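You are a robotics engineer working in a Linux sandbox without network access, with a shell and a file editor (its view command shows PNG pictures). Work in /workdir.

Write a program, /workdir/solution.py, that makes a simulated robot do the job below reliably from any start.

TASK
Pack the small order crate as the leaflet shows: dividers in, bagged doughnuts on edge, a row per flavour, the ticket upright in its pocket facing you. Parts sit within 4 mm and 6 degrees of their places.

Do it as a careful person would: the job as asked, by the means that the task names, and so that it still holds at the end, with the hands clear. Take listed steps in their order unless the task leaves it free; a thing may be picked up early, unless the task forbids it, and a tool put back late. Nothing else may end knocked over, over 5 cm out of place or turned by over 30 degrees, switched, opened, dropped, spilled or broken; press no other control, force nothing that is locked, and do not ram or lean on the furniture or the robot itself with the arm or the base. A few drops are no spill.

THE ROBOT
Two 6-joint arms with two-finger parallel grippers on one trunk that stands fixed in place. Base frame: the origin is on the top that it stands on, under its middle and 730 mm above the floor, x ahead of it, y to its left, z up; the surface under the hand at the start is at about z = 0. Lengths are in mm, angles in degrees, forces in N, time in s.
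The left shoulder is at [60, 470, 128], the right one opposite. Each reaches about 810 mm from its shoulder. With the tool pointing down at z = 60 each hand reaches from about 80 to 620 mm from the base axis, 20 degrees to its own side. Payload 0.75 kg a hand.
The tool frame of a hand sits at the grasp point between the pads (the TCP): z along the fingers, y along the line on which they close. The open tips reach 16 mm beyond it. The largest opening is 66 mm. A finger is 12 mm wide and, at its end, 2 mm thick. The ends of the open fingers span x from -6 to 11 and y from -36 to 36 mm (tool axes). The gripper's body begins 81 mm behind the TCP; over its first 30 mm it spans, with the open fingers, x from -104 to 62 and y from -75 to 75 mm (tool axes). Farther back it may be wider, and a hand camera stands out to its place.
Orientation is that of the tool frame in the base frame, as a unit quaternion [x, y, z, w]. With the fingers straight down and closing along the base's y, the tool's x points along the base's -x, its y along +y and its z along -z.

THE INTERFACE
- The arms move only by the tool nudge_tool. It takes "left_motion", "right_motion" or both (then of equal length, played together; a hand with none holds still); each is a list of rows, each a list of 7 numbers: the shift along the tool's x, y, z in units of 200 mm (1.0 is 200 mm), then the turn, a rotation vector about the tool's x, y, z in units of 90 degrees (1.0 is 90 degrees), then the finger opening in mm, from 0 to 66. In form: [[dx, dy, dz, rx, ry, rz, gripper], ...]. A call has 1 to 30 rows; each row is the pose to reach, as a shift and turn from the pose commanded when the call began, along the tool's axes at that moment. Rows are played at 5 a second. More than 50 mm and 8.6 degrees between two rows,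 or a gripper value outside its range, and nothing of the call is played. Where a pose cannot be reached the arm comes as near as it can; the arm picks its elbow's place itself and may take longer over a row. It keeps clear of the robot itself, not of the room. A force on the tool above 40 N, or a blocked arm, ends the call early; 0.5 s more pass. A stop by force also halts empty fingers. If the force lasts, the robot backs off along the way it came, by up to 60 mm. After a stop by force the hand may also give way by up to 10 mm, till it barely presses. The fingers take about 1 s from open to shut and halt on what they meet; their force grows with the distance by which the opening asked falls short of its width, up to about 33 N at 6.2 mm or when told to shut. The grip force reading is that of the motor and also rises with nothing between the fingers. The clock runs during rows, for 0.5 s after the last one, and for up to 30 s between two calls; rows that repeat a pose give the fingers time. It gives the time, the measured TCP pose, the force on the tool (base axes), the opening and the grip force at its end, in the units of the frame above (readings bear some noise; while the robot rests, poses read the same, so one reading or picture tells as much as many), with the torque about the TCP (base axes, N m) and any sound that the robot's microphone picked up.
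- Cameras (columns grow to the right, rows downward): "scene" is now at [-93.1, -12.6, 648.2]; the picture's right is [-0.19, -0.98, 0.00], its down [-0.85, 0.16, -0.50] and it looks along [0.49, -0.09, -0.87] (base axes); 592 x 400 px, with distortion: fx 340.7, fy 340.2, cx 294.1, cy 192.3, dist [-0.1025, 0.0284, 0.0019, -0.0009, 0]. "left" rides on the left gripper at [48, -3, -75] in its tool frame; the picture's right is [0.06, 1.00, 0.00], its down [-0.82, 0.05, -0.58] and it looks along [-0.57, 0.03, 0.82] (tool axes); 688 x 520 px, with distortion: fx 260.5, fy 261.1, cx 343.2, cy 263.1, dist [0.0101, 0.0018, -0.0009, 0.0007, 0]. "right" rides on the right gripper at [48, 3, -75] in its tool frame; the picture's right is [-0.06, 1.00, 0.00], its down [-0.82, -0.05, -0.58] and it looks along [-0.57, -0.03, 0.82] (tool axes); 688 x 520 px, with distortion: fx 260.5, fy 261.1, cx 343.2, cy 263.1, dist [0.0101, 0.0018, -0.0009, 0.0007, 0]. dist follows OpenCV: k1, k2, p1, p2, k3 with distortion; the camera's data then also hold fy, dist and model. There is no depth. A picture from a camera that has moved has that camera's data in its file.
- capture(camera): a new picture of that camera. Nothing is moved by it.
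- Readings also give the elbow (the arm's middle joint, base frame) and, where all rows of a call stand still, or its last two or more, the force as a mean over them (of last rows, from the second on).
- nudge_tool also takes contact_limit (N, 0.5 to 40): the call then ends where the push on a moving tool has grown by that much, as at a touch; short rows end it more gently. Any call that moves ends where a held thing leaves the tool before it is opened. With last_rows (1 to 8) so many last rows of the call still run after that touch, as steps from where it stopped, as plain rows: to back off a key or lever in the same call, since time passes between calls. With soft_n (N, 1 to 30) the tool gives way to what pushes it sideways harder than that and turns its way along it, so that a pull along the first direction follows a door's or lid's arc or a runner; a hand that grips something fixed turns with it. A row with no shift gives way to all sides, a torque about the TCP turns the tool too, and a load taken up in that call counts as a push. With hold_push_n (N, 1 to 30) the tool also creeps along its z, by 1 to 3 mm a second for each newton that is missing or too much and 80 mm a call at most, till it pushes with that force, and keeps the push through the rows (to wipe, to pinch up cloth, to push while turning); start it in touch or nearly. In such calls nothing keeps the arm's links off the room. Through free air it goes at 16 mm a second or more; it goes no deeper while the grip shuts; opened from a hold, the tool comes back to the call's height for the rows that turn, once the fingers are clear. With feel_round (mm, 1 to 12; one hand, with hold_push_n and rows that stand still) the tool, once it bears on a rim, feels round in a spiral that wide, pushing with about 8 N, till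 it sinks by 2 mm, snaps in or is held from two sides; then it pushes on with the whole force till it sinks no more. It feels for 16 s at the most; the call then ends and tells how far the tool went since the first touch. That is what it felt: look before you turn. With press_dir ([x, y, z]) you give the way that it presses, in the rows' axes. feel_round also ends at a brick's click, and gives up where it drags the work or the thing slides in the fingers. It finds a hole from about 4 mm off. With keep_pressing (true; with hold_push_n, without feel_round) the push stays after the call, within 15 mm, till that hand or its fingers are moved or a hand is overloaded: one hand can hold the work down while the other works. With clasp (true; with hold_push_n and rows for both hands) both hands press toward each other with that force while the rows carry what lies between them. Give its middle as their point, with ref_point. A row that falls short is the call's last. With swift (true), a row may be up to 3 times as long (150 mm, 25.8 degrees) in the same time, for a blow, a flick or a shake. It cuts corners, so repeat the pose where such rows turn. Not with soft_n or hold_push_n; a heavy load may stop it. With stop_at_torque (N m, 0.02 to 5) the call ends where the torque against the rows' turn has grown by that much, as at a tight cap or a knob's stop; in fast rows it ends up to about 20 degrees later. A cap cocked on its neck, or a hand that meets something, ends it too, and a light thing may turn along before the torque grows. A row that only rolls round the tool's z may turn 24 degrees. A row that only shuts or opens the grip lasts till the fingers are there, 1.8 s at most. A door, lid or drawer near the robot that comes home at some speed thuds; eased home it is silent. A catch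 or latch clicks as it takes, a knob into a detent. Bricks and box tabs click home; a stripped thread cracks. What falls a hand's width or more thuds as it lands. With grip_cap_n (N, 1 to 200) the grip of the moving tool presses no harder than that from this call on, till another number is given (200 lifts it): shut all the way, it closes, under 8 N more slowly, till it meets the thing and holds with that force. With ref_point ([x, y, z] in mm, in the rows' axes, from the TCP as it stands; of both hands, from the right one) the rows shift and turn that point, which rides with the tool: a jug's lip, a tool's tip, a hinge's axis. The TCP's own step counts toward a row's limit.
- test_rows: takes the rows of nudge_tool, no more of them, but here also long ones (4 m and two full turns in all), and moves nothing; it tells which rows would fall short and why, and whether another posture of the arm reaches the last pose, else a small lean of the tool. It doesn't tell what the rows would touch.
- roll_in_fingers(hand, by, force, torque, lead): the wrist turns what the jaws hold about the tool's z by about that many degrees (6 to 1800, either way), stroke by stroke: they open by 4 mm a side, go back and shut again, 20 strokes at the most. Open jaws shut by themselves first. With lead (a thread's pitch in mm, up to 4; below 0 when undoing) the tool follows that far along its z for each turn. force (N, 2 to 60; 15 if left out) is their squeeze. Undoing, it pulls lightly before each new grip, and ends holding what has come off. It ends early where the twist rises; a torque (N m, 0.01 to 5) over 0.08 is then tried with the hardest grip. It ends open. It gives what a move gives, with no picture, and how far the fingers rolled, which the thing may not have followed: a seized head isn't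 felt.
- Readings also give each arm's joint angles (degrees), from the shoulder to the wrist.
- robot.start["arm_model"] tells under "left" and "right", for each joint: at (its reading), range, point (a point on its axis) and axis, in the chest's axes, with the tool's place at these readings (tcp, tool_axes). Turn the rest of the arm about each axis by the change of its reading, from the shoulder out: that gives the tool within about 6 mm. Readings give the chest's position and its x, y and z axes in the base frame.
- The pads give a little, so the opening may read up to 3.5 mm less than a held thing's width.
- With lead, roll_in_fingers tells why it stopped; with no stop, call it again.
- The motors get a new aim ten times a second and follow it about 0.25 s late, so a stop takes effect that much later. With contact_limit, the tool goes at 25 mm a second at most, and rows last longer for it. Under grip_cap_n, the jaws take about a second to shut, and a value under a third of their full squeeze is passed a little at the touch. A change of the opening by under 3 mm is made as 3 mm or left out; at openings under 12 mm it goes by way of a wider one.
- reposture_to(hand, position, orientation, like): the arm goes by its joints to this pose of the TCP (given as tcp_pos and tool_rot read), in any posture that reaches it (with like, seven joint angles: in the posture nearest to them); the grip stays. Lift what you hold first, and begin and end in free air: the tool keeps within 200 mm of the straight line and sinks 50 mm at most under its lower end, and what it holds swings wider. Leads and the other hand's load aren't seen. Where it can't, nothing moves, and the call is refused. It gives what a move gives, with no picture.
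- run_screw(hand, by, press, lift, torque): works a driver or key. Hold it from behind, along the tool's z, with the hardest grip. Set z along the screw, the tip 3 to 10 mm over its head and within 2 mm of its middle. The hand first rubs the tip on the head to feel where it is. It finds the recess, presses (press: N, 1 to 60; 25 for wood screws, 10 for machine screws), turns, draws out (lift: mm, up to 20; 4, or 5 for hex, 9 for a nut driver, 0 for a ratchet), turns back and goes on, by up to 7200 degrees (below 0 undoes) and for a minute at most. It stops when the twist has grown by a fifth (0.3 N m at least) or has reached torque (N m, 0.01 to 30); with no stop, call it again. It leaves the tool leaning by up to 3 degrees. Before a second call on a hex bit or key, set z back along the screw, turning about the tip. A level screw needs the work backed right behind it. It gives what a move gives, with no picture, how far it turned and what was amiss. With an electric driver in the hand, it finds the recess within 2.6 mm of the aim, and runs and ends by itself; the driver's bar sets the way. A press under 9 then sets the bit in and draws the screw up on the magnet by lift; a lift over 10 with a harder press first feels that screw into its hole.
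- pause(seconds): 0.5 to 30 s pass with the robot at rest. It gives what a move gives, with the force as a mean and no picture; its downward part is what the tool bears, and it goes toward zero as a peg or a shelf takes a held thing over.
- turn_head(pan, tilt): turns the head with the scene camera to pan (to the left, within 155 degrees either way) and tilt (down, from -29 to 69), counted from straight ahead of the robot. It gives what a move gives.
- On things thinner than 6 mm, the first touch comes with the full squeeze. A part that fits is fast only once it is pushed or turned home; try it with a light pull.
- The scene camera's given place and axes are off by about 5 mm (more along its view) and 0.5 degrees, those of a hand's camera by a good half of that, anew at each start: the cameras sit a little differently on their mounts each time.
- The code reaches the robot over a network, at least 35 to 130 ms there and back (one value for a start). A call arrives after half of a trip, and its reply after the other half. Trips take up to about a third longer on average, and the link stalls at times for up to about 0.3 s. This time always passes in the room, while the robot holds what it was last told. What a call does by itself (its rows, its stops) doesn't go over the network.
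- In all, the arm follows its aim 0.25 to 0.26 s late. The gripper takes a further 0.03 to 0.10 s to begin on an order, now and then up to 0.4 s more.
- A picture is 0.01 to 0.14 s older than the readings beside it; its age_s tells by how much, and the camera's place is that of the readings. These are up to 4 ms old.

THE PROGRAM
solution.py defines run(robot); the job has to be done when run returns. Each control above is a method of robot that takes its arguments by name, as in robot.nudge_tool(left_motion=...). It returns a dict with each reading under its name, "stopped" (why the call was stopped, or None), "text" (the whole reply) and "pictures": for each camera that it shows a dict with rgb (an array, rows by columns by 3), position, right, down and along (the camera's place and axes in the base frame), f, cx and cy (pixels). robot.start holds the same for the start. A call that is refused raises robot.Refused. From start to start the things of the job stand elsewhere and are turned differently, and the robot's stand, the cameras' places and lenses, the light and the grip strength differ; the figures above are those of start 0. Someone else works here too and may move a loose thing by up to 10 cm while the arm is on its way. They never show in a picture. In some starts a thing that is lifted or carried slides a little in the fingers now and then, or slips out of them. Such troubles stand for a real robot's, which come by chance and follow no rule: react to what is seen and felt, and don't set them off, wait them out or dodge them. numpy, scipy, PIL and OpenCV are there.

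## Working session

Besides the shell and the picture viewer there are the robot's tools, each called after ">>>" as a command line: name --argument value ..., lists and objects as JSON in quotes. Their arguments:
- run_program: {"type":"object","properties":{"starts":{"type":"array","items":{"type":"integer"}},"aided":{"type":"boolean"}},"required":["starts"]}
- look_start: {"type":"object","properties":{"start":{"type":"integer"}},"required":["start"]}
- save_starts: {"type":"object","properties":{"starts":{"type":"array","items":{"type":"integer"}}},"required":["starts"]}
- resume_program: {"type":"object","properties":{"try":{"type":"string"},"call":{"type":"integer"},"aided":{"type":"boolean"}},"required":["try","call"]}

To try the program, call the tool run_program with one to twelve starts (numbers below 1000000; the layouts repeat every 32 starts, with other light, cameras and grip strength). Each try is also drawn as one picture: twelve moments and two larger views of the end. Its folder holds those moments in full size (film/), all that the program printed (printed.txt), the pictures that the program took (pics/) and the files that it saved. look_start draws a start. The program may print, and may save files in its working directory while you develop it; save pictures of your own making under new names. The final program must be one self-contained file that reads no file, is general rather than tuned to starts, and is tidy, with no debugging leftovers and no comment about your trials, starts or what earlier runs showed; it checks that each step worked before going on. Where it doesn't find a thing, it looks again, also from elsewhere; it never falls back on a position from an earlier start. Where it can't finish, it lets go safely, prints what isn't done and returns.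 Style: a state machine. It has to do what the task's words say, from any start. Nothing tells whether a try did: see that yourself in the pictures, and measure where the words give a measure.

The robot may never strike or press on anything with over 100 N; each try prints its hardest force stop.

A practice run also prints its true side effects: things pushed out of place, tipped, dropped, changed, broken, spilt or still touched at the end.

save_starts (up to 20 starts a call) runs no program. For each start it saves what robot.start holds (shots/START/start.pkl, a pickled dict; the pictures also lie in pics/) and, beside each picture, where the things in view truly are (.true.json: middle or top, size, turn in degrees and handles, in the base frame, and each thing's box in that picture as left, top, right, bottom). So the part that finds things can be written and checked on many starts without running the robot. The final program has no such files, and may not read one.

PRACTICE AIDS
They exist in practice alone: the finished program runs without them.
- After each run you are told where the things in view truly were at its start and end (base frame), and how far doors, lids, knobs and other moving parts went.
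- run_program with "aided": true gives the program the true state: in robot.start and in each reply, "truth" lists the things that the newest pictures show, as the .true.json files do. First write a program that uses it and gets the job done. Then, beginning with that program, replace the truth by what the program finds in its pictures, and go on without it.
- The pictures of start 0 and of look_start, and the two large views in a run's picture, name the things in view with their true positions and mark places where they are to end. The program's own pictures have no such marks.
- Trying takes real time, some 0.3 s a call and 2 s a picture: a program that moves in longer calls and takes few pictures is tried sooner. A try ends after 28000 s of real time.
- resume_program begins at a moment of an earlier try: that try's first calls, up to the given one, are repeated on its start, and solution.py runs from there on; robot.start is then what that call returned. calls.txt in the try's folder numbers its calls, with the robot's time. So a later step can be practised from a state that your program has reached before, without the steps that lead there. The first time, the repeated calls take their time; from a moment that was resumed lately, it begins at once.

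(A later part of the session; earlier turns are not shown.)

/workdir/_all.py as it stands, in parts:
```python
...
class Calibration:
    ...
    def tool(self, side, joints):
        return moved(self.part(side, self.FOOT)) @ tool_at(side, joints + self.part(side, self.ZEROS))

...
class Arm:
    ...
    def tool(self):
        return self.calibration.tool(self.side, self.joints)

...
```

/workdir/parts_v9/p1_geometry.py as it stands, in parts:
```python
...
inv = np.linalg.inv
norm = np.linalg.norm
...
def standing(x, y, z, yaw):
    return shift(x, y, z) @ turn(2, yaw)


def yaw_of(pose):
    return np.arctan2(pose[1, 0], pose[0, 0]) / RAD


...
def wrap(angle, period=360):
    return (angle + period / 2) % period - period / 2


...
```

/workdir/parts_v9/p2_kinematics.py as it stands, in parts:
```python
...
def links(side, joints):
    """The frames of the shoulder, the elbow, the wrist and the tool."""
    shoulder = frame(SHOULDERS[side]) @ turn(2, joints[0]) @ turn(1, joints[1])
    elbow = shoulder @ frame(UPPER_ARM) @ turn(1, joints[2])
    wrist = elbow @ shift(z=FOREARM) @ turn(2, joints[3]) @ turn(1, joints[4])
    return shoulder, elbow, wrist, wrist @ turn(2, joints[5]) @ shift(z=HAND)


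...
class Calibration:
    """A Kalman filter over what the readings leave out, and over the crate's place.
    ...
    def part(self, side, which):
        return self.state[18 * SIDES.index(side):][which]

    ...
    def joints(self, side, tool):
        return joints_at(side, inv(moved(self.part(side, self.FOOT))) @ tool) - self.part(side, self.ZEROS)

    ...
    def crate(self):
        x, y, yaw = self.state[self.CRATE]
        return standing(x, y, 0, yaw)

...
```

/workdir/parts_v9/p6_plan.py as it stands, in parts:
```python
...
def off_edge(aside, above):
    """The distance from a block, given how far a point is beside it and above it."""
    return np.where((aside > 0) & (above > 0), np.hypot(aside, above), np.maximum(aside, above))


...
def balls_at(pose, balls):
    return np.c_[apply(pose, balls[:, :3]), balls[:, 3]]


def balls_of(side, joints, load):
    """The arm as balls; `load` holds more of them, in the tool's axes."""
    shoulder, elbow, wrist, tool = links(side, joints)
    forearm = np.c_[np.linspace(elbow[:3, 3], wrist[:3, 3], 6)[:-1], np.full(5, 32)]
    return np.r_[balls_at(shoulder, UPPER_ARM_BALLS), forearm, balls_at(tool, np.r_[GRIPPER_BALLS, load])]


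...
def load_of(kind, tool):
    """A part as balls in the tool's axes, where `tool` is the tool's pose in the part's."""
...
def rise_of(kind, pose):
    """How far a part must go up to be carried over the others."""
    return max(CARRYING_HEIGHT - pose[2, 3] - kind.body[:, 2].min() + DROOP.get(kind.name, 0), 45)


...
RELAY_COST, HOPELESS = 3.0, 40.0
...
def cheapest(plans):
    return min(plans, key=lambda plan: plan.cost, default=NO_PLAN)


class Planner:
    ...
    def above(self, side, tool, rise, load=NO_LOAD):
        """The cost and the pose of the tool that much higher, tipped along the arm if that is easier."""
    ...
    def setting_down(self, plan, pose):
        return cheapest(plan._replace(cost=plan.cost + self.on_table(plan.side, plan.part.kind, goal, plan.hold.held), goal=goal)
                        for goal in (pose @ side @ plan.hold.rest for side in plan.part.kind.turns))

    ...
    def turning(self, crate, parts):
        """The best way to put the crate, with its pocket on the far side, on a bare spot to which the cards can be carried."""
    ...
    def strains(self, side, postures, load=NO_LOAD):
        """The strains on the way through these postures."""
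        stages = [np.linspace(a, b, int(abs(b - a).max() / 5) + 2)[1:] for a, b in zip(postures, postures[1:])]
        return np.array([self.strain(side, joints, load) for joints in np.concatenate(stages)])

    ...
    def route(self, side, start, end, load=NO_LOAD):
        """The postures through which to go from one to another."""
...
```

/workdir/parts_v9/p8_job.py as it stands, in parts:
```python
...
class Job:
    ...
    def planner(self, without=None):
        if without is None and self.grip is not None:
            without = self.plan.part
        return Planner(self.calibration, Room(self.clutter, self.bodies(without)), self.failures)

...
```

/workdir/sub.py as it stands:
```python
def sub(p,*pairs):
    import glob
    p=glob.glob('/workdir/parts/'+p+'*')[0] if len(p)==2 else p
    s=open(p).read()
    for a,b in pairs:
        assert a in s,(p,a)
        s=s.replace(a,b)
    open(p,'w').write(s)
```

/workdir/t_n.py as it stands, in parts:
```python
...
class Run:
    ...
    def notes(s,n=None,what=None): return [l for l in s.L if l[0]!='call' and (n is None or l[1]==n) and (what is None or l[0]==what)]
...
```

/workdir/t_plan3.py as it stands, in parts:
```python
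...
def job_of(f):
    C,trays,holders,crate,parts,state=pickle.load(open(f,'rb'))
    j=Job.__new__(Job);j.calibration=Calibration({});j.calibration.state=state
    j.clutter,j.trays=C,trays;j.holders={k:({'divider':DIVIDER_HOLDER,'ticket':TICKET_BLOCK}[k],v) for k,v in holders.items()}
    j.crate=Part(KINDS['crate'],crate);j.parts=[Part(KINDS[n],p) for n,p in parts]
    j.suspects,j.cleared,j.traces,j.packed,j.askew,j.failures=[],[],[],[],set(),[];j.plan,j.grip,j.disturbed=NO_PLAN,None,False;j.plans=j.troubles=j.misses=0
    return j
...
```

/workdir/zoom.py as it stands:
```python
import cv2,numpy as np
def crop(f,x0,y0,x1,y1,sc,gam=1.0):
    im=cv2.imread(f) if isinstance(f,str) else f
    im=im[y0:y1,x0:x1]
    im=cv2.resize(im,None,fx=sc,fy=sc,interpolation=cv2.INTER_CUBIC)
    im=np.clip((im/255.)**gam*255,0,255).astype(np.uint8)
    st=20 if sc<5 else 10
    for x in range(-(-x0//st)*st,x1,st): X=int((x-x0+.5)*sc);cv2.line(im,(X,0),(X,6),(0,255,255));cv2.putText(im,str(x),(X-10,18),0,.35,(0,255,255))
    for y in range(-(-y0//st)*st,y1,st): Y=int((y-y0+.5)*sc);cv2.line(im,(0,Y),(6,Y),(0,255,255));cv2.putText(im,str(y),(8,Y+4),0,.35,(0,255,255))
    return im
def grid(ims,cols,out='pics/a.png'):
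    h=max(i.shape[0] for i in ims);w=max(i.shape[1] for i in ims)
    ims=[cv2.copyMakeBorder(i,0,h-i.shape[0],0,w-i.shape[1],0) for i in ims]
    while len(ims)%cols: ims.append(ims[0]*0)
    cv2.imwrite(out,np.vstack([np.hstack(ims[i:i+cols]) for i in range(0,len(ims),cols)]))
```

View /workdir/pics/a.png

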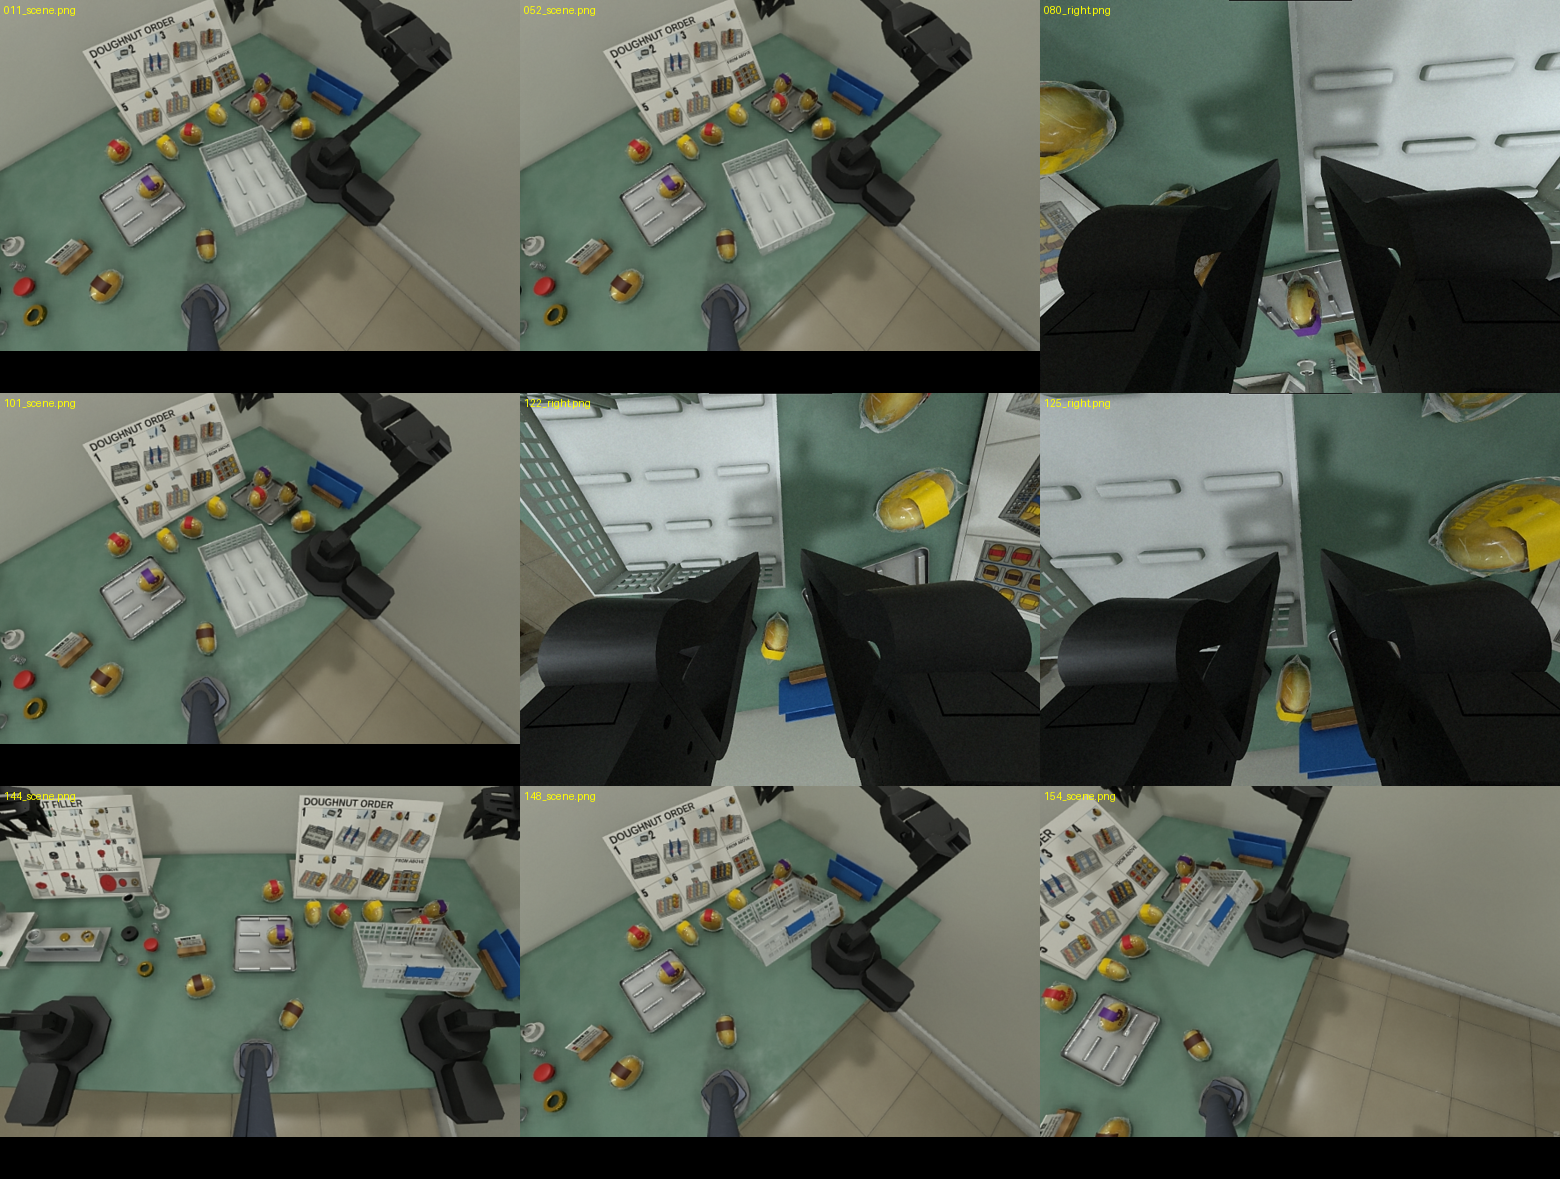

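```bash
cd /workdir; python - <<'E'
import glob,re
n=0
for f in sorted(glob.glob('runs/*/notes.txt')):
    L=open(f).read().split('\n')
    for i,l in enumerate(L):
        if 'plan crate' in l:
            n+=1
            for m in L[i+1:]:
                if '] plan ' in m: break
                if 'TROUBLE' in m: print(f[5:18],l[:70],'|',m[:130]);break
print(n)
E
```

```text
013_start0/no [23] plan crate [ 376.  -123.5] right lean 0 True cost 2.5 [360. -70.] | [28] TROUBLE grasp: the crate is not where it was
013_start0/no [38] plan crate [ 375.6 -123.2] right lean 0 True cost 3.0 [370. -70.] | [42] TROUBLE grasp: the crate is not where it was
013_start0/no [90] plan crate [ 374.8 -123.5] right lean 0 True cost 2.7 [350. -70.] | [94] TROUBLE grasp: the crate is not where it was
013_start0/no [142] plan crate [ 374.6 -124. ] right lean 0 True cost 2.4 [350. -70. | [146] TROUBLE grasp: the crate is not where it was
013_start0/no [194] plan crate [ 374.9 -124.2] right lean 0 True cost 2.4 [350. -70. | [198] TROUBLE grasp: the crate is not where it was
013_start0/no [246] plan crate [ 374.6 -124.3] right lean 0 True cost 2.7 [360. -70. | [250] TROUBLE grasp: the crate is not where it was
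013_start0/no [298] plan crate [ 374.9 -123.9] right lean 0 True cost 2.4 [350. -70. | [302] TROUBLE grasp: the crate is not where it was
013_start0/no [312] plan crate [ 374.9 -124.2] right lean 0 True cost 3.2 [370. -70. | [316] TROUBLE grasp: the crate is not where it was
034_start20/n [25] plan crate [249.2 -99.5] right lean 0 True cost 3.6 [200. -70.] t | [39] TROUBLE grasp: the right arm was stopped (stopped: stopped in row 10 (right hand): the held thing left the tool; the commande
034_start20/n [49] plan crate [248.4 -97.4] right lean 0 True cost 3.1 [200. -80.] t | [62] TROUBLE set_down: the right arm was stopped (stopped: stopped in row 4 (right hand): the held thing left the tool; the comman
034_start23/n [29] plan crate [ 174.1 -281.7] right lean 0 True cost 36.0 [ 250. -25 | [32] TROUBLE choose: no arm can make the next move
047_start20/n [25] plan crate [248.9 -99.7] right lean 0 True grasp rest 1 cost 4.0  | [32] TROUBLE grasp: the crate is not where it was
051_start196/ [23] plan crate [ 371.7 -134.4] left lean -15 True grasp rest 1 cost 4 | [50] TROUBLE choose: no arm can make the next move
051_start213/ [26] plan crate [275.4 -20.8] left lean 0 True grasp rest 1 cost 0.1 [ | [40] TROUBLE set_down: the left arm was stopped (stopped: stopped in row 10 (left hand): the held thing left the tool; the command
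051_start216/ [24] plan crate [206.5  -6.4] right lean 15 True grasp rest 1 cost 1.7 | [41] TROUBLE set_down: the right arm was stopped (stopped: stopped in row 5 (right hand): the held thing left the tool; the comman
051_start216/ [54] plan crate [214.4  -0.7] right lean 0 True grasp rest 1 cost 12.0 | [65] TROUBLE grasp: the fingers missed the crate
051_start216/ [78] plan crate [213.1  -0.1] left lean 0 True grasp rest 1 cost 12.3  | [89] TROUBLE grasp: the fingers missed the crate
051_start216/ [140] plan crate [210.2  -0. ] right lean 15 True grasp rest 1 cost 2. | [150] TROUBLE grasp: the fingers missed the crate
051_start216/ [201] plan crate [206.4   0.1] right lean -15 True grasp rest 1 cost 2 | [211] TROUBLE grasp: the fingers missed the crate
051_start216/ [262] plan crate [204.    0.4] left lean -15 True grasp rest 1 cost 3. | [275] TROUBLE grasp: the fingers missed the crate
051_start216/ [326] plan crate [200.6   0.9] left lean 15 True grasp rest 1 cost 3.8 | [339] TROUBLE grasp: the fingers missed the crate
052_start14/n [24] plan crate [305.   -9.7] right lean 0 True grasp rest 1 cost 0.9  | [49] TROUBLE set_down: the crate is not where it was
052_start4/no [24] plan crate [ 371.8 -135.8] right lean 0 True grasp rest 1 cost 8. | [53] TROUBLE set_down: the crate is not where it was
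053_start196/ [23] plan crate [ 371.6 -134.1] left lean -15 True grasp rest 1 cost 5 | [23] TROUBLE choose: no arm can make the next move
059_start323/ [24] plan crate [ 219.7 -172. ] right lean 0 True grasp rest 1 cost 2. | [40] TROUBLE set_down: the right arm was stopped (stopped: stopped in row 8 (right hand): the held thing left the tool; the comman
060_start341/ [25] plan crate [278.4 -20.8] left lean 0 True grasp rest 1 cost 0.1 [ | [35] TROUBLE grasp: the fingers missed the crate
061_start353/ [25] plan crate [220.3  21.9] left lean 0 True grasp rest 1 cost 0.1 [ | [39] TROUBLE grasp: the left arm was stopped (stopped: stopped in row 10 (left hand): the held thing left the tool; the commanded 
061_start369/ [26] plan crate [210.3 -45.8] left lean 0 True grasp rest 1 cost 3.2 [ | [31] TROUBLE grasp: the crate is not where it was
99
```

```bash
cd /workdir && cat t_turn.py t_plan3.py t_worlds.py | head -120; cat dev.py | head -40; ls worlds | head -5
```

```text
from t_rep import *
job=mapped(sys.argv[1])
pickle.dump((job.clutter,job.bodies(job.crate),job.crate.pose,[(p.kind.name,p.pose) for p in job.parts],job.calibration.state),open(f'/tmp/w_{sys.argv[1]}.pkl','wb'))
pl=job.planner(job.crate)
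H=pl.room.heights;im=cv2.applyColorMap(np.clip(np.sqrt(H/280)*255,0,255).astype(np.uint8),cv2.COLORMAP_VIRIDIS);im[H==0]=255
sc=4;im=cv2.resize(im,None,fx=sc,fy=sc,interpolation=0)
for b,p in [(job.crate.kind.body,job.crate.pose),(job.crate.kind.body,standing(340,-140,0,-90))]: cv2.polylines(im,[cv2.convexHull((cells_of(apply(p,b))[:,::-1]*sc).astype(np.int32))],True,(0,0,255),1)
cv2.imwrite('pics/a.png',im[::-1,::-1][25*sc:190*sc,30*sc:310*sc])
from t_rep import *
from multiprocessing import Pool
def desc(p):
    if p.side is None: return 'NONE'
    T=p.hold.tool;lean=np.degrees(np.arctan2(T[2,0],-T[2,2]))*-1
    return '%s%s%s'%(p.side[0],'' if p.hold.state=='grasp' else p.hold.state,'' if p.place else '>')+('(%.0f)'%p.cost if p.cost>3.5 else '')
def job_of(f):
    C,trays,holders,crate,parts,state=pickle.load(open(f,'rb'))
    j=Job.__new__(Job);j.calibration=Calibration({});j.calibration.state=state
    j.clutter,j.trays=C,trays;j.holders={k:({'divider':DIVIDER_HOLDER,'ticket':TICKET_BLOCK}[k],v) for k,v in holders.items()}
    j.crate=Part(KINDS['crate'],crate);j.parts=[Part(KINDS[n],p) for n,p in parts]
    j.suspects,j.cleared,j.traces,j.packed,j.askew,j.failures=[],[],[],[],set(),[];j.plan,j.grip,j.disturbed=NO_PLAN,None,False;j.plans=j.troubles=j.misses=0
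    return j
def one(f):
    j=job_of(f);s=int(f.split('start')[1][:-4]);o='%2d %s'%(s%32,f[7:10]);t0=time.process_time()
    if len(j.parts)<14: o+=' [%s]'%dict((n,j.lacking(n)) for n in KINDS if j.lacking(n)>0)
    for _ in range(int(os.environ.get('N',25))):
        try: st=j.choose()
        except Trouble as e: o+=' !!'+str(e);break
        if st!='approach': break
        p=j.plan;o+=' '+desc(p)
        if p.part is j.crate: o+='C%d,%d,%d'%(*p.goal[:2,3],yaw_of(p.goal))
        if p.place: j.parts.remove(p.part);j.packed.append(p.place)
        else: p.part.pose=p.goal
    return o
if __name__=='__main__':
    F=sorted(glob.glob('worlds/*.pkl'),key=lambda f:int(f.split('start')[1][:-4])%32)
    if sys.argv[1:]: F=[f for f in F if str(int(f.split('start')[1][:-4])%32) in sys.argv[1:]]
    with Pool(2) as p:
        for o in p.imap(one,F): print(o,flush=True)
from t_rep import *
from multiprocessing import Pool
os.makedirs('worlds',exist_ok=True)
def one(d):
    run=d[5:];f=f'worlds/{run}.pkl'
    if os.path.exists(f): return
    try:
        job=mapped(run)
        pickle.dump((job.clutter,job.trays,{k:v[1] for k,v in job.holders.items()},job.crate.pose,[(p.kind.name,p.pose) for p in job.parts],job.calibration.state),open(f,'wb'))
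    except BaseException as e: print(run,repr(e)[:80],flush=True)
if __name__=='__main__':
    D=sorted(glob.glob('runs/0[3-9]*_start*'),reverse=True);n=Counter();keep=[]
    for d in D:
        s=int(d.split('start')[1])
        if os.path.exists(d+'/log.pkl') and n[s%32]<3 and s not in [int(k.split('start')[1]) for k in keep]: n[s%32]+=1;keep.append(d)
    print(sorted(n.items()))
    with Pool(2) as p: p.map(one,keep,1)
import build,json,glob,pickle,time,os
open('/workdir/_all.py','w').write(build.source())
from _all import *
from zoom import crop,grid
np.set_printoptions(precision=2,suppress=True,linewidth=200)
def pic(f):
    d=json.load(open(f.replace('.png','.json')));d['rgb']=cv2.imread(f)[...,::-1].copy();return d
def canvas(v,sc=1):
    return cv2.resize(np.clip(v.rgb[...,::-1]*1.3,0,255).astype(np.uint8),None,fx=sc,fy=sc,interpolation=cv2.INTER_CUBIC if sc>1 else cv2.INTER_AREA)
def dots(im,v,shape,M,sc=1,col=(0,0,255),r=1):
    for e in shape(inv(M)[:3,3]):
        P=apply(M,e.points);uv=v.pixels(P);ok=(P[:,2]>15)&(v.sample(e.cover,uv,1)<.5)
        for u in (uv[ok]+.5)*sc-.5: cv2.circle(im,tuple(np.round(u*16).astype(int)),int(r*12),col,-1,cv2.LINE_AA,4)
    return im
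033_start16.pkl
034_start24.pkl
034_start26.pkl
034_start27.pkl
034_start31.pkl
```

```bash
cd /workdir && cp solution.py solution_062.py && sed -n 1,56p parts/p4_shapes.py; sed -n 1,61p parts/p5_search.py; cat t_rep.py
```

```text
# ---------------------------------------------------------------------------- the things' shapes

# The crate's origin is on the table under its middle; x runs along it, y toward the pocket.
CRATE = np.array([125.0, 96.5, 69.0])     # half length, half width, height
WALL, SLOT_X = 3.0, 41.5


def crate_walls():
    """Each wall's outward normal, its direction, its distance from the middle and its half length."""
    return [(sign * np.eye(3)[k], np.eye(3)[1 - k], CRATE[k], CRATE[1 - k]) for k in (0, 1) for sign in (-1, 1)]


def box(half_x, half_y, low, high):
    return np.array(list(product((-half_x, half_x), (-half_y, half_y), (low, high))), float)


CRATE_PIECES = [box(*CRATE[:2], 0, WALL), *(box(*(abs(way) * half + abs(out) * WALL / 2)[:2], 0, CRATE[2]) + out * (far - WALL / 2)
                                            for out, way, far, half in crate_walls()), box(40, 3, 40, 73) + 100 * Y]


def crate_edges():
    """The rim, the feet of the walls, and the windows and ribs with the normals of their faces."""
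    top, rim, feet, detail, faces = Z * CRATE[2], [], [], [], []
    for out, way, far, half in crate_walls():
        rim.append((out * far - way * half + top, out * far + way * half + top, -out))
        rim.append((out * (far - WALL) - way * (half - WALL) + top, out * (far - WALL) + way * (half - WALL) + top, out))
        feet.append((out * far - way * half, out * far + way * half, Z))
        count, pitch, width = (10, 16.05, 12.07) if out[0] else (14, 15.54, 11.66)
        for column, row, face in product((np.arange(count) - (count - 1) / 2) * pitch, range(3), (out, -out)):
            if out[0] or abs(abs(column) - SLOT_X) > 14:
                sill = out * far + (face - out) * WALL / 2 + way * column + Z * (17 + 15.38 * row)
                side, up = way * width / 2, Z * 11.4
                detail += [(sill - side, sill + side, -face), (sill - side + up, sill + side + up, 0 * Z)]
                detail += [(sill + k * side + up / 2, sill + k * side + up, 0 * Z) for k in (-1, 1)]
                faces += [(face, face), (face, face), (face, -way), (face, way)]
    for x, sign, k in product((-SLOT_X, SLOT_X), (-1, 1), (-1, 1)):
        back, front = sign * (CRATE[1] - WALL), sign * (CRATE[1] - WALL - 7)
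        for half, inward in ((6.1, -k * X), (3.9, k * X)):
            detail.append(((x + k * half, back, CRATE[2]), (x + k * half, front, CRATE[2]), inward))
            faces.append((Z, Z))
        for low, (half, face) in product(range(10, 60, 10), ((6.1, -k * X), (2.4, k * X))):
            detail.append(((x + k * half, front, low), (x + k * half, front, low + 10), 0 * Z))
            faces.append((-sign * Y, face))
    return (lines(rim, "light", "not crate"), lines(feet, "not table", "not crate", 8),
            lines(detail, "light", "not crate", 99), np.array(faces))


CRATE_RIM, CRATE_FEET, CRATE_DETAIL, CRATE_FACES = crate_edges()


def crate_outline(eye):
    points = CRATE_FEET.points
    facing = ((abs(points[:, :2]) > CRATE[:2] - 0.1) & (eye[:2] * np.sign(points[:, :2]) > CRATE[:2] + 10)).any(1)
    return [CRATE_RIM, only(CRATE_FEET, facing)]


# ---------------------------------------------------------------------------- finding things on the table

CELL = 5.0
GRID = np.stack(np.meshgrid(np.arange(-200, 850, CELL), np.arange(-1000, 800, CELL), [0.0], indexing="ij"), -1)[:, :, 0]


def upright(pose, height):
    return levelled(pose, shift(z=height))


def filled(size, corners):
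    return cv2.fillConvexPoly(np.zeros(size, np.uint8), cv2.convexHull(np.round(corners).astype(np.int32)), 1) > 0


def gap(a, b):
    """The distance along the table between two poses."""
    return norm(a[:2, 3] - b[:2, 3])


def covers(body, pose, other):
    """Whether the middle of `other` lies over a box-shaped body."""
    return bool((abs(apply(inv(pose), other[:3, 3])) < body.max(0))[:2].all())


def distinct(fits, apart):
    """The fits from the best down, without those that lie near a better one."""
    kept = []
    for found in sorted(fits, key=lambda f: -f.score):
        if all(gap(found.pose, other.pose) > apart for other in kept):
            kept.append(found)
    return kept


def blobs(view, name, height, least, most=np.inf):
    """The middles of the patches of a material whose areas (mm², at that height) lie in a range."""
    _, _, stats, centres = cv2.connectedComponentsWithStats((view[name] > 0.5).astype(np.uint8))
    if len(centres) < 2:
        return []
    middles = view.ground(centres[1:], height)
    areas = stats[1:, cv2.CC_STAT_AREA] * (apply(inv(view.pose), middles)[:, 2] / view.focal[0]) ** 2
    keep = (areas > least) & (areas < most) & (middles > GRID[0, 0] - Z).all(1) & (middles[:, :2] < GRID[-1, -1, :2]).all(1)
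    return list(middles[keep][np.argsort(-areas[keep])])


def rectangles(view, half_x, half_y, height, count):
    """Poses at which a rectangle of this size best covers something that lies clear on the table."""
    taken = view.sample("not table", view.project(GRID[::2, ::2] + Z * height), 0.5)
    cells = np.stack(np.meshgrid(*[np.arange(-20, 21) * 2 * CELL] * 2, [0.0], indexing="ij"), -1)[:, :, 0]
    yaws, scores = np.arange(0, 180, 10), []
    for yaw in yaws:
        beyond = (abs(apply(turn(2, -yaw), cells)[..., :2]) - (half_x, half_y)).max(-1)
        inside, around = beyond < 0, (beyond > 8) & (beyond < 35)
        scores.append(cv2.filter2D(taken, -1, 2 * inside / inside.sum() - around / around.sum()))
    scores, poses = np.array(scores), []
    for _ in range(count):
        k, i, j = np.unravel_index(scores.argmax(), scores.shape)
        poses.append(standing(*GRID[2 * i, 2 * j], yaws[k]))
        scores[abs(wrap(yaws - yaws[k], 180)) < 35, max(i - 5, 0):i + 6, max(j - 5, 0):j + 6] = 0
    return poses


from t_n import *
import _all
_all.note=lambda *a:None
class Replay:
    Refused=type('Refused',(Exception,),{})
    def __init__(s,run):
        s.R=Run(run);st=int(s.R.dir.split('start')[1]);s.calls=[l for l in s.R.L if l[0]=='call'];s.k=0
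        s.start=dict(pickle.load(open(f'shots/{st}/start.pkl','rb'))) if st<32 else dict(s.R.L[0][4])
        if st>=32: s.start['pictures']={c:pic(f'{s.R.dir}/pics/000_{c}.png') for c in('scene','left','right')}
    def __getattr__(s,name):
        def call(**kw):
            if name=='capture':
                while s.calls[s.k][2]!='capture': s.k+=1
                l=s.calls[s.k];s.k+=1;c,f=s.R.files[l[1]];assert c==kw['camera'],(c,kw);return {'pictures':{c:pic(f)}}
            l=s.calls[s.k]
            if l[2]=='capture': return [x for x in s.calls[:s.k] if x[2]!='capture'][-1][4]
            s.k+=1;return l[4]
        return call
def mapped(run):
    f=f'/tmp/job_{run}.pkl';r=Replay(run);job=Job(r);st='start'
    while st!='choose': st=getattr(job,st)()
    return job
def top(job,extra=(),sc=3):
    H=job.planner().room.heights;im=cv2.applyColorMap(np.clip(np.sqrt(H/280)*255,0,255).astype(np.uint8),cv2.COLORMAP_VIRIDIS);im[H==0]=255
    im=cv2.resize(im,None,fx=sc,fy=sc,interpolation=0)
    for b,p in list(extra): cv2.polylines(im,[cv2.convexHull((cells_of(apply(p,b))[:,::-1]*sc).astype(np.int32))],True,(0,0,255),1)
    return im[::-1,::-1][25*sc:190*sc,30*sc:310*sc]
```

```bash
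cd /workdir && export OMP_NUM_THREADS=1 OPENBLAS_NUM_THREADS=1 && cat > t_way.py <<'E'
from t_plan3 import *
def one(f):
    j=job_of(f);s=int(f.split('start')[1][:-4]);o='%2d %s'%(s%32,f[7:10])
    if abs(wrap(yaw_of(j.crate.pose)+90))<15: return None
    for k in range(3):
        pl=j.planner(j.crate);t0=time.time();p=pl.turning(j.crate,j.parts);t0=time.time()-t0
        if p.side is None: o+=' NONE';break
        load=load_of(p.part.kind,p.hold.tool)
        a,b=(j.calibration.joints(p.side,pl.above(p.side,P@p.hold.tool,rise_of(p.part.kind,P),load)[1]) for P in (p.part.pose,p.goal))
        r=pl.route(p.side,a,b,load);S=pl.strains(p.side,[a,*r],load)
        o+=' | %s c%.1f roll%4.0f n%d max%5.1f t%.0f'%(p.side[0],p.cost,b[5]-a[5],len(r),S.max(),t0)
        j.failures.append((p.side,p.part.pose@p.hold.tool,4))
    return o
if __name__=='__main__':
    F=sorted(glob.glob('worlds/*.pkl'),key=lambda f:int(f.split('start')[1][:-4])%32)
    seen=Counter();G=[]
    for f in F:
        k=int(f.split('start')[1][:-4])%32;seen[k]+=1
        if seen[k]<=1+2*(k in(23,4)): G.append(f)
    with Pool(2) as p:
        for o in p.imap(one,G):
            if o: print(o,flush=True)
E
python t_way.py
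```

```text
 0 044 | r c2.0 roll 114 n1 max  0.0 t0 | r c2.1 roll 112 n1 max  0.0 t0 | r c2.3 roll 112 n1 max  0.0 t0
 1 051 | l c0.1 roll-100 n1 max  0.0 t0 | l c0.3 roll-105 n1 max  0.0 t0 | l c0.7 roll -90 n1 max  0.0 t0
 3 044 | r c2.5 roll -88 n1 max  0.0 t0 | r c2.7 roll-103 n1 max  0.0 t0 | r c2.9 roll 255 n2 max  0.0 t0
 4 051 | r c10.0 roll -75 n1 max  0.0 t0 | r c10.3 roll -83 n1 max  0.0 t0 | r c10.8 roll -70 n1 max  0.0 t0
 5 044 | r c0.9 roll-160 n1 max  0.0 t0 | r c1.3 roll-154 n1 max  0.0 t0 | r c1.6 roll 199 n1 max  0.2 t0
 9 044 | r c0.9 roll -90 n1 max  0.0 t1 | r c1.1 roll -99 n1 max  0.0 t1 | r c1.3 roll -84 n1 max  0.0 t1
10 051 | l c0.4 roll-101 n1 max  0.0 t0 | l c0.6 roll-102 n1 max  0.0 t0 | r c0.8 roll -89 n1 max  0.0 t0
14 044 | r c0.8 roll 124 n1 max  0.0 t0 | r c1.0 roll 125 n1 max  0.0 t0 | r c1.4 roll 118 n1 max  0.0 t0
17 046 | l c3.2 roll-106 n1 max  0.0 t0 | l c3.4 roll-110 n1 max  0.0 t0 | r c3.4 roll -89 n1 max  0.0 t0
18 046 | r c4.1 roll -98 n1 max  0.0 t0 | r c4.1 roll 260 n2 max  0.0 t0 | r c4.3 roll-114 n1 max  0.0 t0
20 049 | r c4.3 roll 121 n1 max  0.0 t0 | r c4.6 roll 109 n1 max  0.0 t0 | r c4.9 roll  98 n1 max  0.0 t0
21 051 | l c0.1 roll -91 n1 max  0.0 t1 | l c0.3 roll -96 n1 max  0.0 t1 | r c0.5 roll -78 n1 max  0.0 t1
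23 049 | r c8.4 roll  66 n1 max  0.0 t0 | r c8.4 roll-292 n3 max  0.0 t0 | r c8.4 roll  43 n1 max  0.0 t0
23 043 | r c8.6 roll  66 n1 max  0.0 t0 | r c8.6 roll-292 n3 max  0.0 t0 | r c8.6 roll  43 n1 max  0.0 t0
24 051 | r c1.7 roll-165 n1 max  0.2 t0 | r c2.0 roll-162 n2 max  0.6 t0 | l c2.3 roll 157 n2 max  0.5 t0
27 034 | r c0.3 roll -85 n1 max  0.0 t0 | l c0.4 roll-112 n1 max  0.0 t0 | r c0.4 roll -92 n1 max  0.0 t0
31 034 | r c0.6 roll 118 n1 max  0.0 t0 | r c0.8 roll 119 n1 max  0.0 t0 | r c1.0 roll 119 n1 max  0.0 t0
```

```bash
cd /workdir && export OMP_NUM_THREADS=1 OPENBLAS_NUM_THREADS=1 && python - <<'E'
from sub import sub
sub('p6',
('''def off_foot(side, balls):''','''def off_upper_arm(side, joints, load):
    shoulder, *_, tool = links(side, joints)
    balls = balls_at(inv(shoulder) @ tool, load)
    return (off_edge(norm(balls[:, :2], axis=1) - 35, balls[:, 2] - 340) - balls[:, 3]).min(initial=np.inf)


def off_foot(side, balls):'''),
('''        clearance = self.room.clearance(balls_of(side, joints + self.calibration.part(side, Calibration.ZEROS), load))
''','''        clearance = self.room.clearance(balls_of(side, joints + self.calibration.part(side, Calibration.ZEROS), load))
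        if len(load):
            clearance = min(clearance, off_upper_arm(side, joints, load))
'''))
E
sed -i 's/\.min(initial=np.inf)$/.min()/' parts/p6_plan.py; python t_way.py
```

```text
 0 044 | r c2.0 roll 114 n1 max  0.0 t0 | r c2.1 roll 112 n1 max  0.0 t0 | r c2.3 roll 112 n1 max  0.0 t0
 1 051 | l c0.1 roll-100 n1 max  0.0 t0 | l c0.3 roll-105 n1 max  0.0 t0 | l c0.7 roll -90 n1 max  0.0 t0
 3 044 | r c2.5 roll -88 n1 max  0.0 t0 | r c2.7 roll-103 n1 max  0.0 t0 | r c2.9 roll 255 n2 max  0.0 t0
 4 051 | r c10.0 roll -75 n1 max  0.0 t0 | r c10.3 roll -83 n1 max  0.0 t0 | r c10.8 roll -70 n1 max  0.0 t0
 5 044 | r c0.9 roll-160 n1 max  0.0 t1 | r c1.3 roll-154 n1 max  0.0 t1 | r c1.6 roll 199 n1 max  0.2 t1
 9 044 | r c0.9 roll -90 n1 max  0.0 t1 | r c1.1 roll -99 n1 max  0.0 t1 | r c1.3 roll -84 n1 max  0.0 t1
10 051 | l c0.4 roll-101 n1 max  0.0 t0 | l c0.6 roll-102 n1 max  0.0 t0 | r c0.8 roll -89 n1 max  0.0 t0
14 044 | r c0.8 roll 124 n1 max  0.0 t0 | r c1.0 roll 125 n1 max  0.0 t0 | r c1.4 roll 118 n1 max  0.0 t0
17 046 | l c3.2 roll-106 n1 max  0.0 t0 | l c3.4 roll-110 n1 max  0.0 t0 | r c3.4 roll -89 n1 max  0.0 t0
18 046 | r c4.1 roll -98 n1 max  0.0 t0 | r c4.1 roll 260 n2 max  0.0 t0 | r c4.3 roll-114 n1 max  0.0 t0
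20 049 | r c4.3 roll 121 n1 max  0.0 t0 | r c4.6 roll 109 n1 max  0.0 t0 | r c4.9 roll  98 n1 max  0.0 t0
21 051 | l c0.1 roll -91 n1 max  0.0 t1 | l c0.3 roll -96 n1 max  0.0 t1 | r c0.5 roll -78 n1 max  0.0 t1
23 049 | r c8.4 roll  66 n1 max  0.0 t0 | r c8.4 roll-292 n3 max  0.0 t0 | r c8.4 roll  43 n1 max  0.0 t0
23 043 | r c8.6 roll  66 n1 max  0.0 t0 | r c8.6 roll-292 n3 max  0.0 t0 | r c8.6 roll  43 n1 max  0.0 t0
24 051 | r c1.7 roll-165 n1 max  0.2 t0 | r c2.0 roll-162 n2 max  0.6 t0 | l c2.3 roll 157 n2 max  0.5 t0
27 034 | r c0.3 roll -85 n1 max  0.0 t1 | l c0.4 roll-112 n1 max  0.0 t1 | r c0.4 roll -92 n1 max  0.0 t1
31 034 | r c0.6 roll 118 n1 max  0.0 t0 | r c0.8 roll 119 n1 max  0.0 t0 | r c1.0 roll 119 n1 max  0.0 t0
```

```bash
cd /workdir && export OMP_NUM_THREADS=1 OPENBLAS_NUM_THREADS=1 && cat > t_way2.py <<'E'
from t_plan3 import *
import _all
j=job_of(glob.glob('worlds/049_*')[[int(f.split('start')[1][:-4])%32 for f in glob.glob('worlds/049_*')].index(23)])
p=j.planner(j.crate).turning(j.crate,j.parts);j.failures.append((p.side,p.part.pose@p.hold.tool,4))
pl=j.planner(j.crate);p=pl.turning(j.crate,j.parts);load=load_of(p.part.kind,p.hold.tool)
print(p.part.pose[:2,3],yaw_of(p.part.pose),p.goal[:2,3],p.hold.tool[:3,3])
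a,b=(j.calibration.joints(p.side,pl.above(p.side,P@p.hold.tool,rise_of(p.part.kind,P),load)[1]) for P in (p.part.pose,p.goal))
f=_all.off_upper_arm
for name,g in (('old',lambda *a:99),('new',f)):
    _all.off_upper_arm=g
    r=pl.route(p.side,a,b,load);print(name,a,*r,sep='\n')
    P=[a,*r]
    for q in np.concatenate([np.linspace(x,y,9)[1:] for x,y in zip(P,P[1:])]):
        C=j.calibration.tool(p.side,q)@inv(p.hold.tool);print('  ',C[:3,3].round(),round(yaw_of(C)),'upper',round(f(p.side,q,load)))
E
python t_way2.py
```

```text
[ 172.98 -281.75] -16.647822693839412 [ 250. -250.] [123.5  -5.   58. ]
old
[ 34.67 -15.36 113.79  -2.84  78.6  140.81]
[ 34.67 -15.85 102.75  -2.84  90.13 140.81]
[  29.47  -10.     90.      0.    100.   -151.04]
[  29.47  -28.05  124.05   -2.84   81.03 -151.04]
   [ 174. -281.  140.] -17 upper 86
   [ 174. -281.  148.] -17 upper 88
   [ 174. -281.  155.] -17 upper 89
   [ 174. -281.  163.] -17 upper 91
   [ 174. -281.  170.] -17 upper 93
   [ 174. -281.  178.] -17 upper 94
   [ 174. -281.  185.] -17 upper 96
   [ 173. -282.  193.] -17 upper 97
   [ 174. -358.  199.] 19 upper 17
   [ 220. -421.  204.] 55 upper 18
   [ 294. -446.  207.] 91 upper 129
   [ 370. -425.  209.] 127 upper 178
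   [ 418. -365.  211.] 163 upper 222
   [ 423. -290.  216.] -161 upper 271
   [ 382. -227.  223.] -125 upper 258
   [ 312. -202.  233.] -89 upper 217
   [ 306. -208.  222.] -90 upper 209
   [ 299. -213.  211.] -90 upper 200
   [ 291. -219.  199.] -90 upper 189
   [ 284. -225.  187.] -90 upper 176
   [ 276. -231.  174.] -90 upper 162
   [ 267. -237.  161.] -90 upper 147
   [ 259. -244.  147.] -90 upper 130
   [ 250. -250.  133.] -90 upper 112
new
[ 34.67 -15.36 113.79  -2.84  78.6  140.81]
[ 34.67 -15.85 102.75  -2.84  90.13 140.81]
[  29.47  -10.     90.      0.    100.   -151.04]
[  29.47  -28.05  124.05   -2.84   81.03 -151.04]
   [ 174. -281.  140.] -17 upper 86
   [ 174. -281.  148.] -17 upper 88
   [ 174. -281.  155.] -17 upper 89
   [ 174. -281.  163.] -17 upper 91
   [ 174. -281.  170.] -17 upper 93
   [ 174. -281.  178.] -17 upper 94
   [ 174. -281.  185.] -17 upper 96
   [ 173. -282.  193.] -17 upper 97
   [ 174. -358.  199.] 19 upper 17
   [ 220. -421.  204.] 55 upper 18
   [ 294. -446.  207.] 91 upper 129
   [ 370. -425.  209.] 127 upper 178
   [ 418. -365.  211.] 163 upper 222
   [ 423. -290.  216.] -161 upper 271
   [ 382. -227.  223.] -125 upper 258
   [ 312. -202.  233.] -89 upper 217
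   [ 306. -208.  222.] -90 upper 209
   [ 299. -213.  211.] -90 upper 200
   [ 291. -219.  199.] -90 upper 189
   [ 284. -225.  187.] -90 upper 176
   [ 276. -231.  174.] -90 upper 162
   [ 267. -237.  161.] -90 upper 147
   [ 259. -244.  147.] -90 upper 130
   [ 250. -250.  133.] -90 upper 112
```

```bash
cd /workdir && export OMP_NUM_THREADS=1 OPENBLAS_NUM_THREADS=1 && python - <<'E'
from sub import sub
sub('p6',
('''def off_upper_arm(side, joints, load):
''','''def off_upper_arm(side, joints, load):
    """How far a load is from the arm that carries it, with room for it to swing."""
'''),
('axis=1) - 35, balls[:, 2] - 340)','axis=1) - 70, balls[:, 2] - 340)'),
('''    def turning(self, crate, parts):''','''    def swinging(self, plan):
        """The plan with the cost of the way between its ends, on which the wrist may have to roll the long way round."""
        if plan.cost > HOPELESS:
            return plan
        side, kind, grip = plan.side, plan.part.kind, plan.hold.tool
        load = load_of(kind, grip)
        start, end = (self.calibration.joints(side, self.above(side, pose @ grip, rise_of(kind, pose), load)[1]) for pose in (plan.part.pose, plan.goal))
        return plan._replace(cost=plan.cost + ((end - start)[5] / 170) ** 4 + min(self.strains(side, [start, end], load).max(), 15))

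    def turning(self, crate, parts):'''),
('plan = cheapest(self.setting_down(way, standing(*spot)) for way in takings)','plan = cheapest(self.swinging(self.setting_down(way, standing(*spot))) for way in takings)'))
E
python t_way.py
```

```text
 0 044 | r c2.2 roll 114 n1 max  0.0 t1 | r c2.3 roll 112 n1 max  0.0 t1 | r c2.5 roll 112 n1 max  0.0 t1
 1 051 | l c0.2 roll-100 n1 max  0.0 t1 | l c0.5 roll-105 n1 max  0.0 t1 | l c0.8 roll -90 n1 max  0.0 t1
 3 044 | r c2.6 roll -88 n1 max  0.0 t1 | r c2.8 roll-103 n1 max  0.0 t1 | r c2.9 roll -79 n1 max  0.0 t1
 4 051 | r c10.0 roll -75 n1 max  0.0 t0 | r c10.3 roll -83 n1 max  0.0 t0 | r c10.8 roll -70 n1 max  0.0 t0
 5 044 | r c1.7 roll-160 n1 max  0.0 t1 | r c1.9 roll-154 n1 max  0.0 t1 | r c3.3 roll 195 n1 max  0.0 t1
 9 044 | r c1.0 roll -90 n1 max  0.0 t2 | r c1.2 roll -99 n1 max  0.0 t2 | r c1.4 roll -84 n1 max  0.0 t2
10 051 | l c0.5 roll-101 n1 max  0.0 t1 | l c0.7 roll-102 n1 max  0.0 t1 | r c0.9 roll -89 n1 max  0.0 t1
14 044 | r c1.1 roll 124 n1 max  0.0 t1 | r c1.3 roll 125 n1 max  0.0 t1 | r c1.7 roll 118 n1 max  0.0 t1
17 046 | l c3.3 roll-106 n1 max  0.0 t1 | r c3.4 roll -89 n1 max  0.0 t1 | r c3.5 roll -85 n1 max  0.0 t1
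18 046 | r c4.2 roll -98 n1 max  0.0 t1 | r c4.5 roll-114 n1 max  0.0 t1 | r c4.5 roll -88 n1 max  0.0 t1
20 049 | r c4.5 roll 121 n1 max  0.0 t1 | r c4.7 roll 109 n1 max  0.0 t1 | r c5.1 roll  98 n1 max  0.0 t1
21 051 | l c0.2 roll -91 n1 max  0.0 t2 | l c0.4 roll -96 n1 max  0.0 t2 | r c0.6 roll -78 n1 max  0.0 t2
23 049 | r c8.4 roll  43 n1 max  0.0 t0 | r c8.4 roll  66 n1 max  0.0 t0 | r c8.6 roll  46 n1 max  0.0 t0
23 043 | r c8.6 roll  43 n1 max  0.0 t0 | r c8.6 roll  66 n1 max  0.0 t0 | r c8.8 roll  47 n1 max  0.0 t0
24 051 | r c2.8 roll-165 n1 max  0.2 t0 | r c3.5 roll-162 n2 max  0.6 t0 | r c4.5 roll-158 n1 max  1.0 t0
27 034 | r c0.3 roll -85 n1 max  0.0 t1 | r c0.5 roll -92 n1 max  0.0 t1 | l c0.6 roll-112 n1 max  0.0 t1
31 034 | r c0.9 roll 118 n1 max  0.0 t2 | r c1.1 roll 119 n1 max  0.0 t2 | r c1.3 roll 119 n1 max  0.0 t2
```

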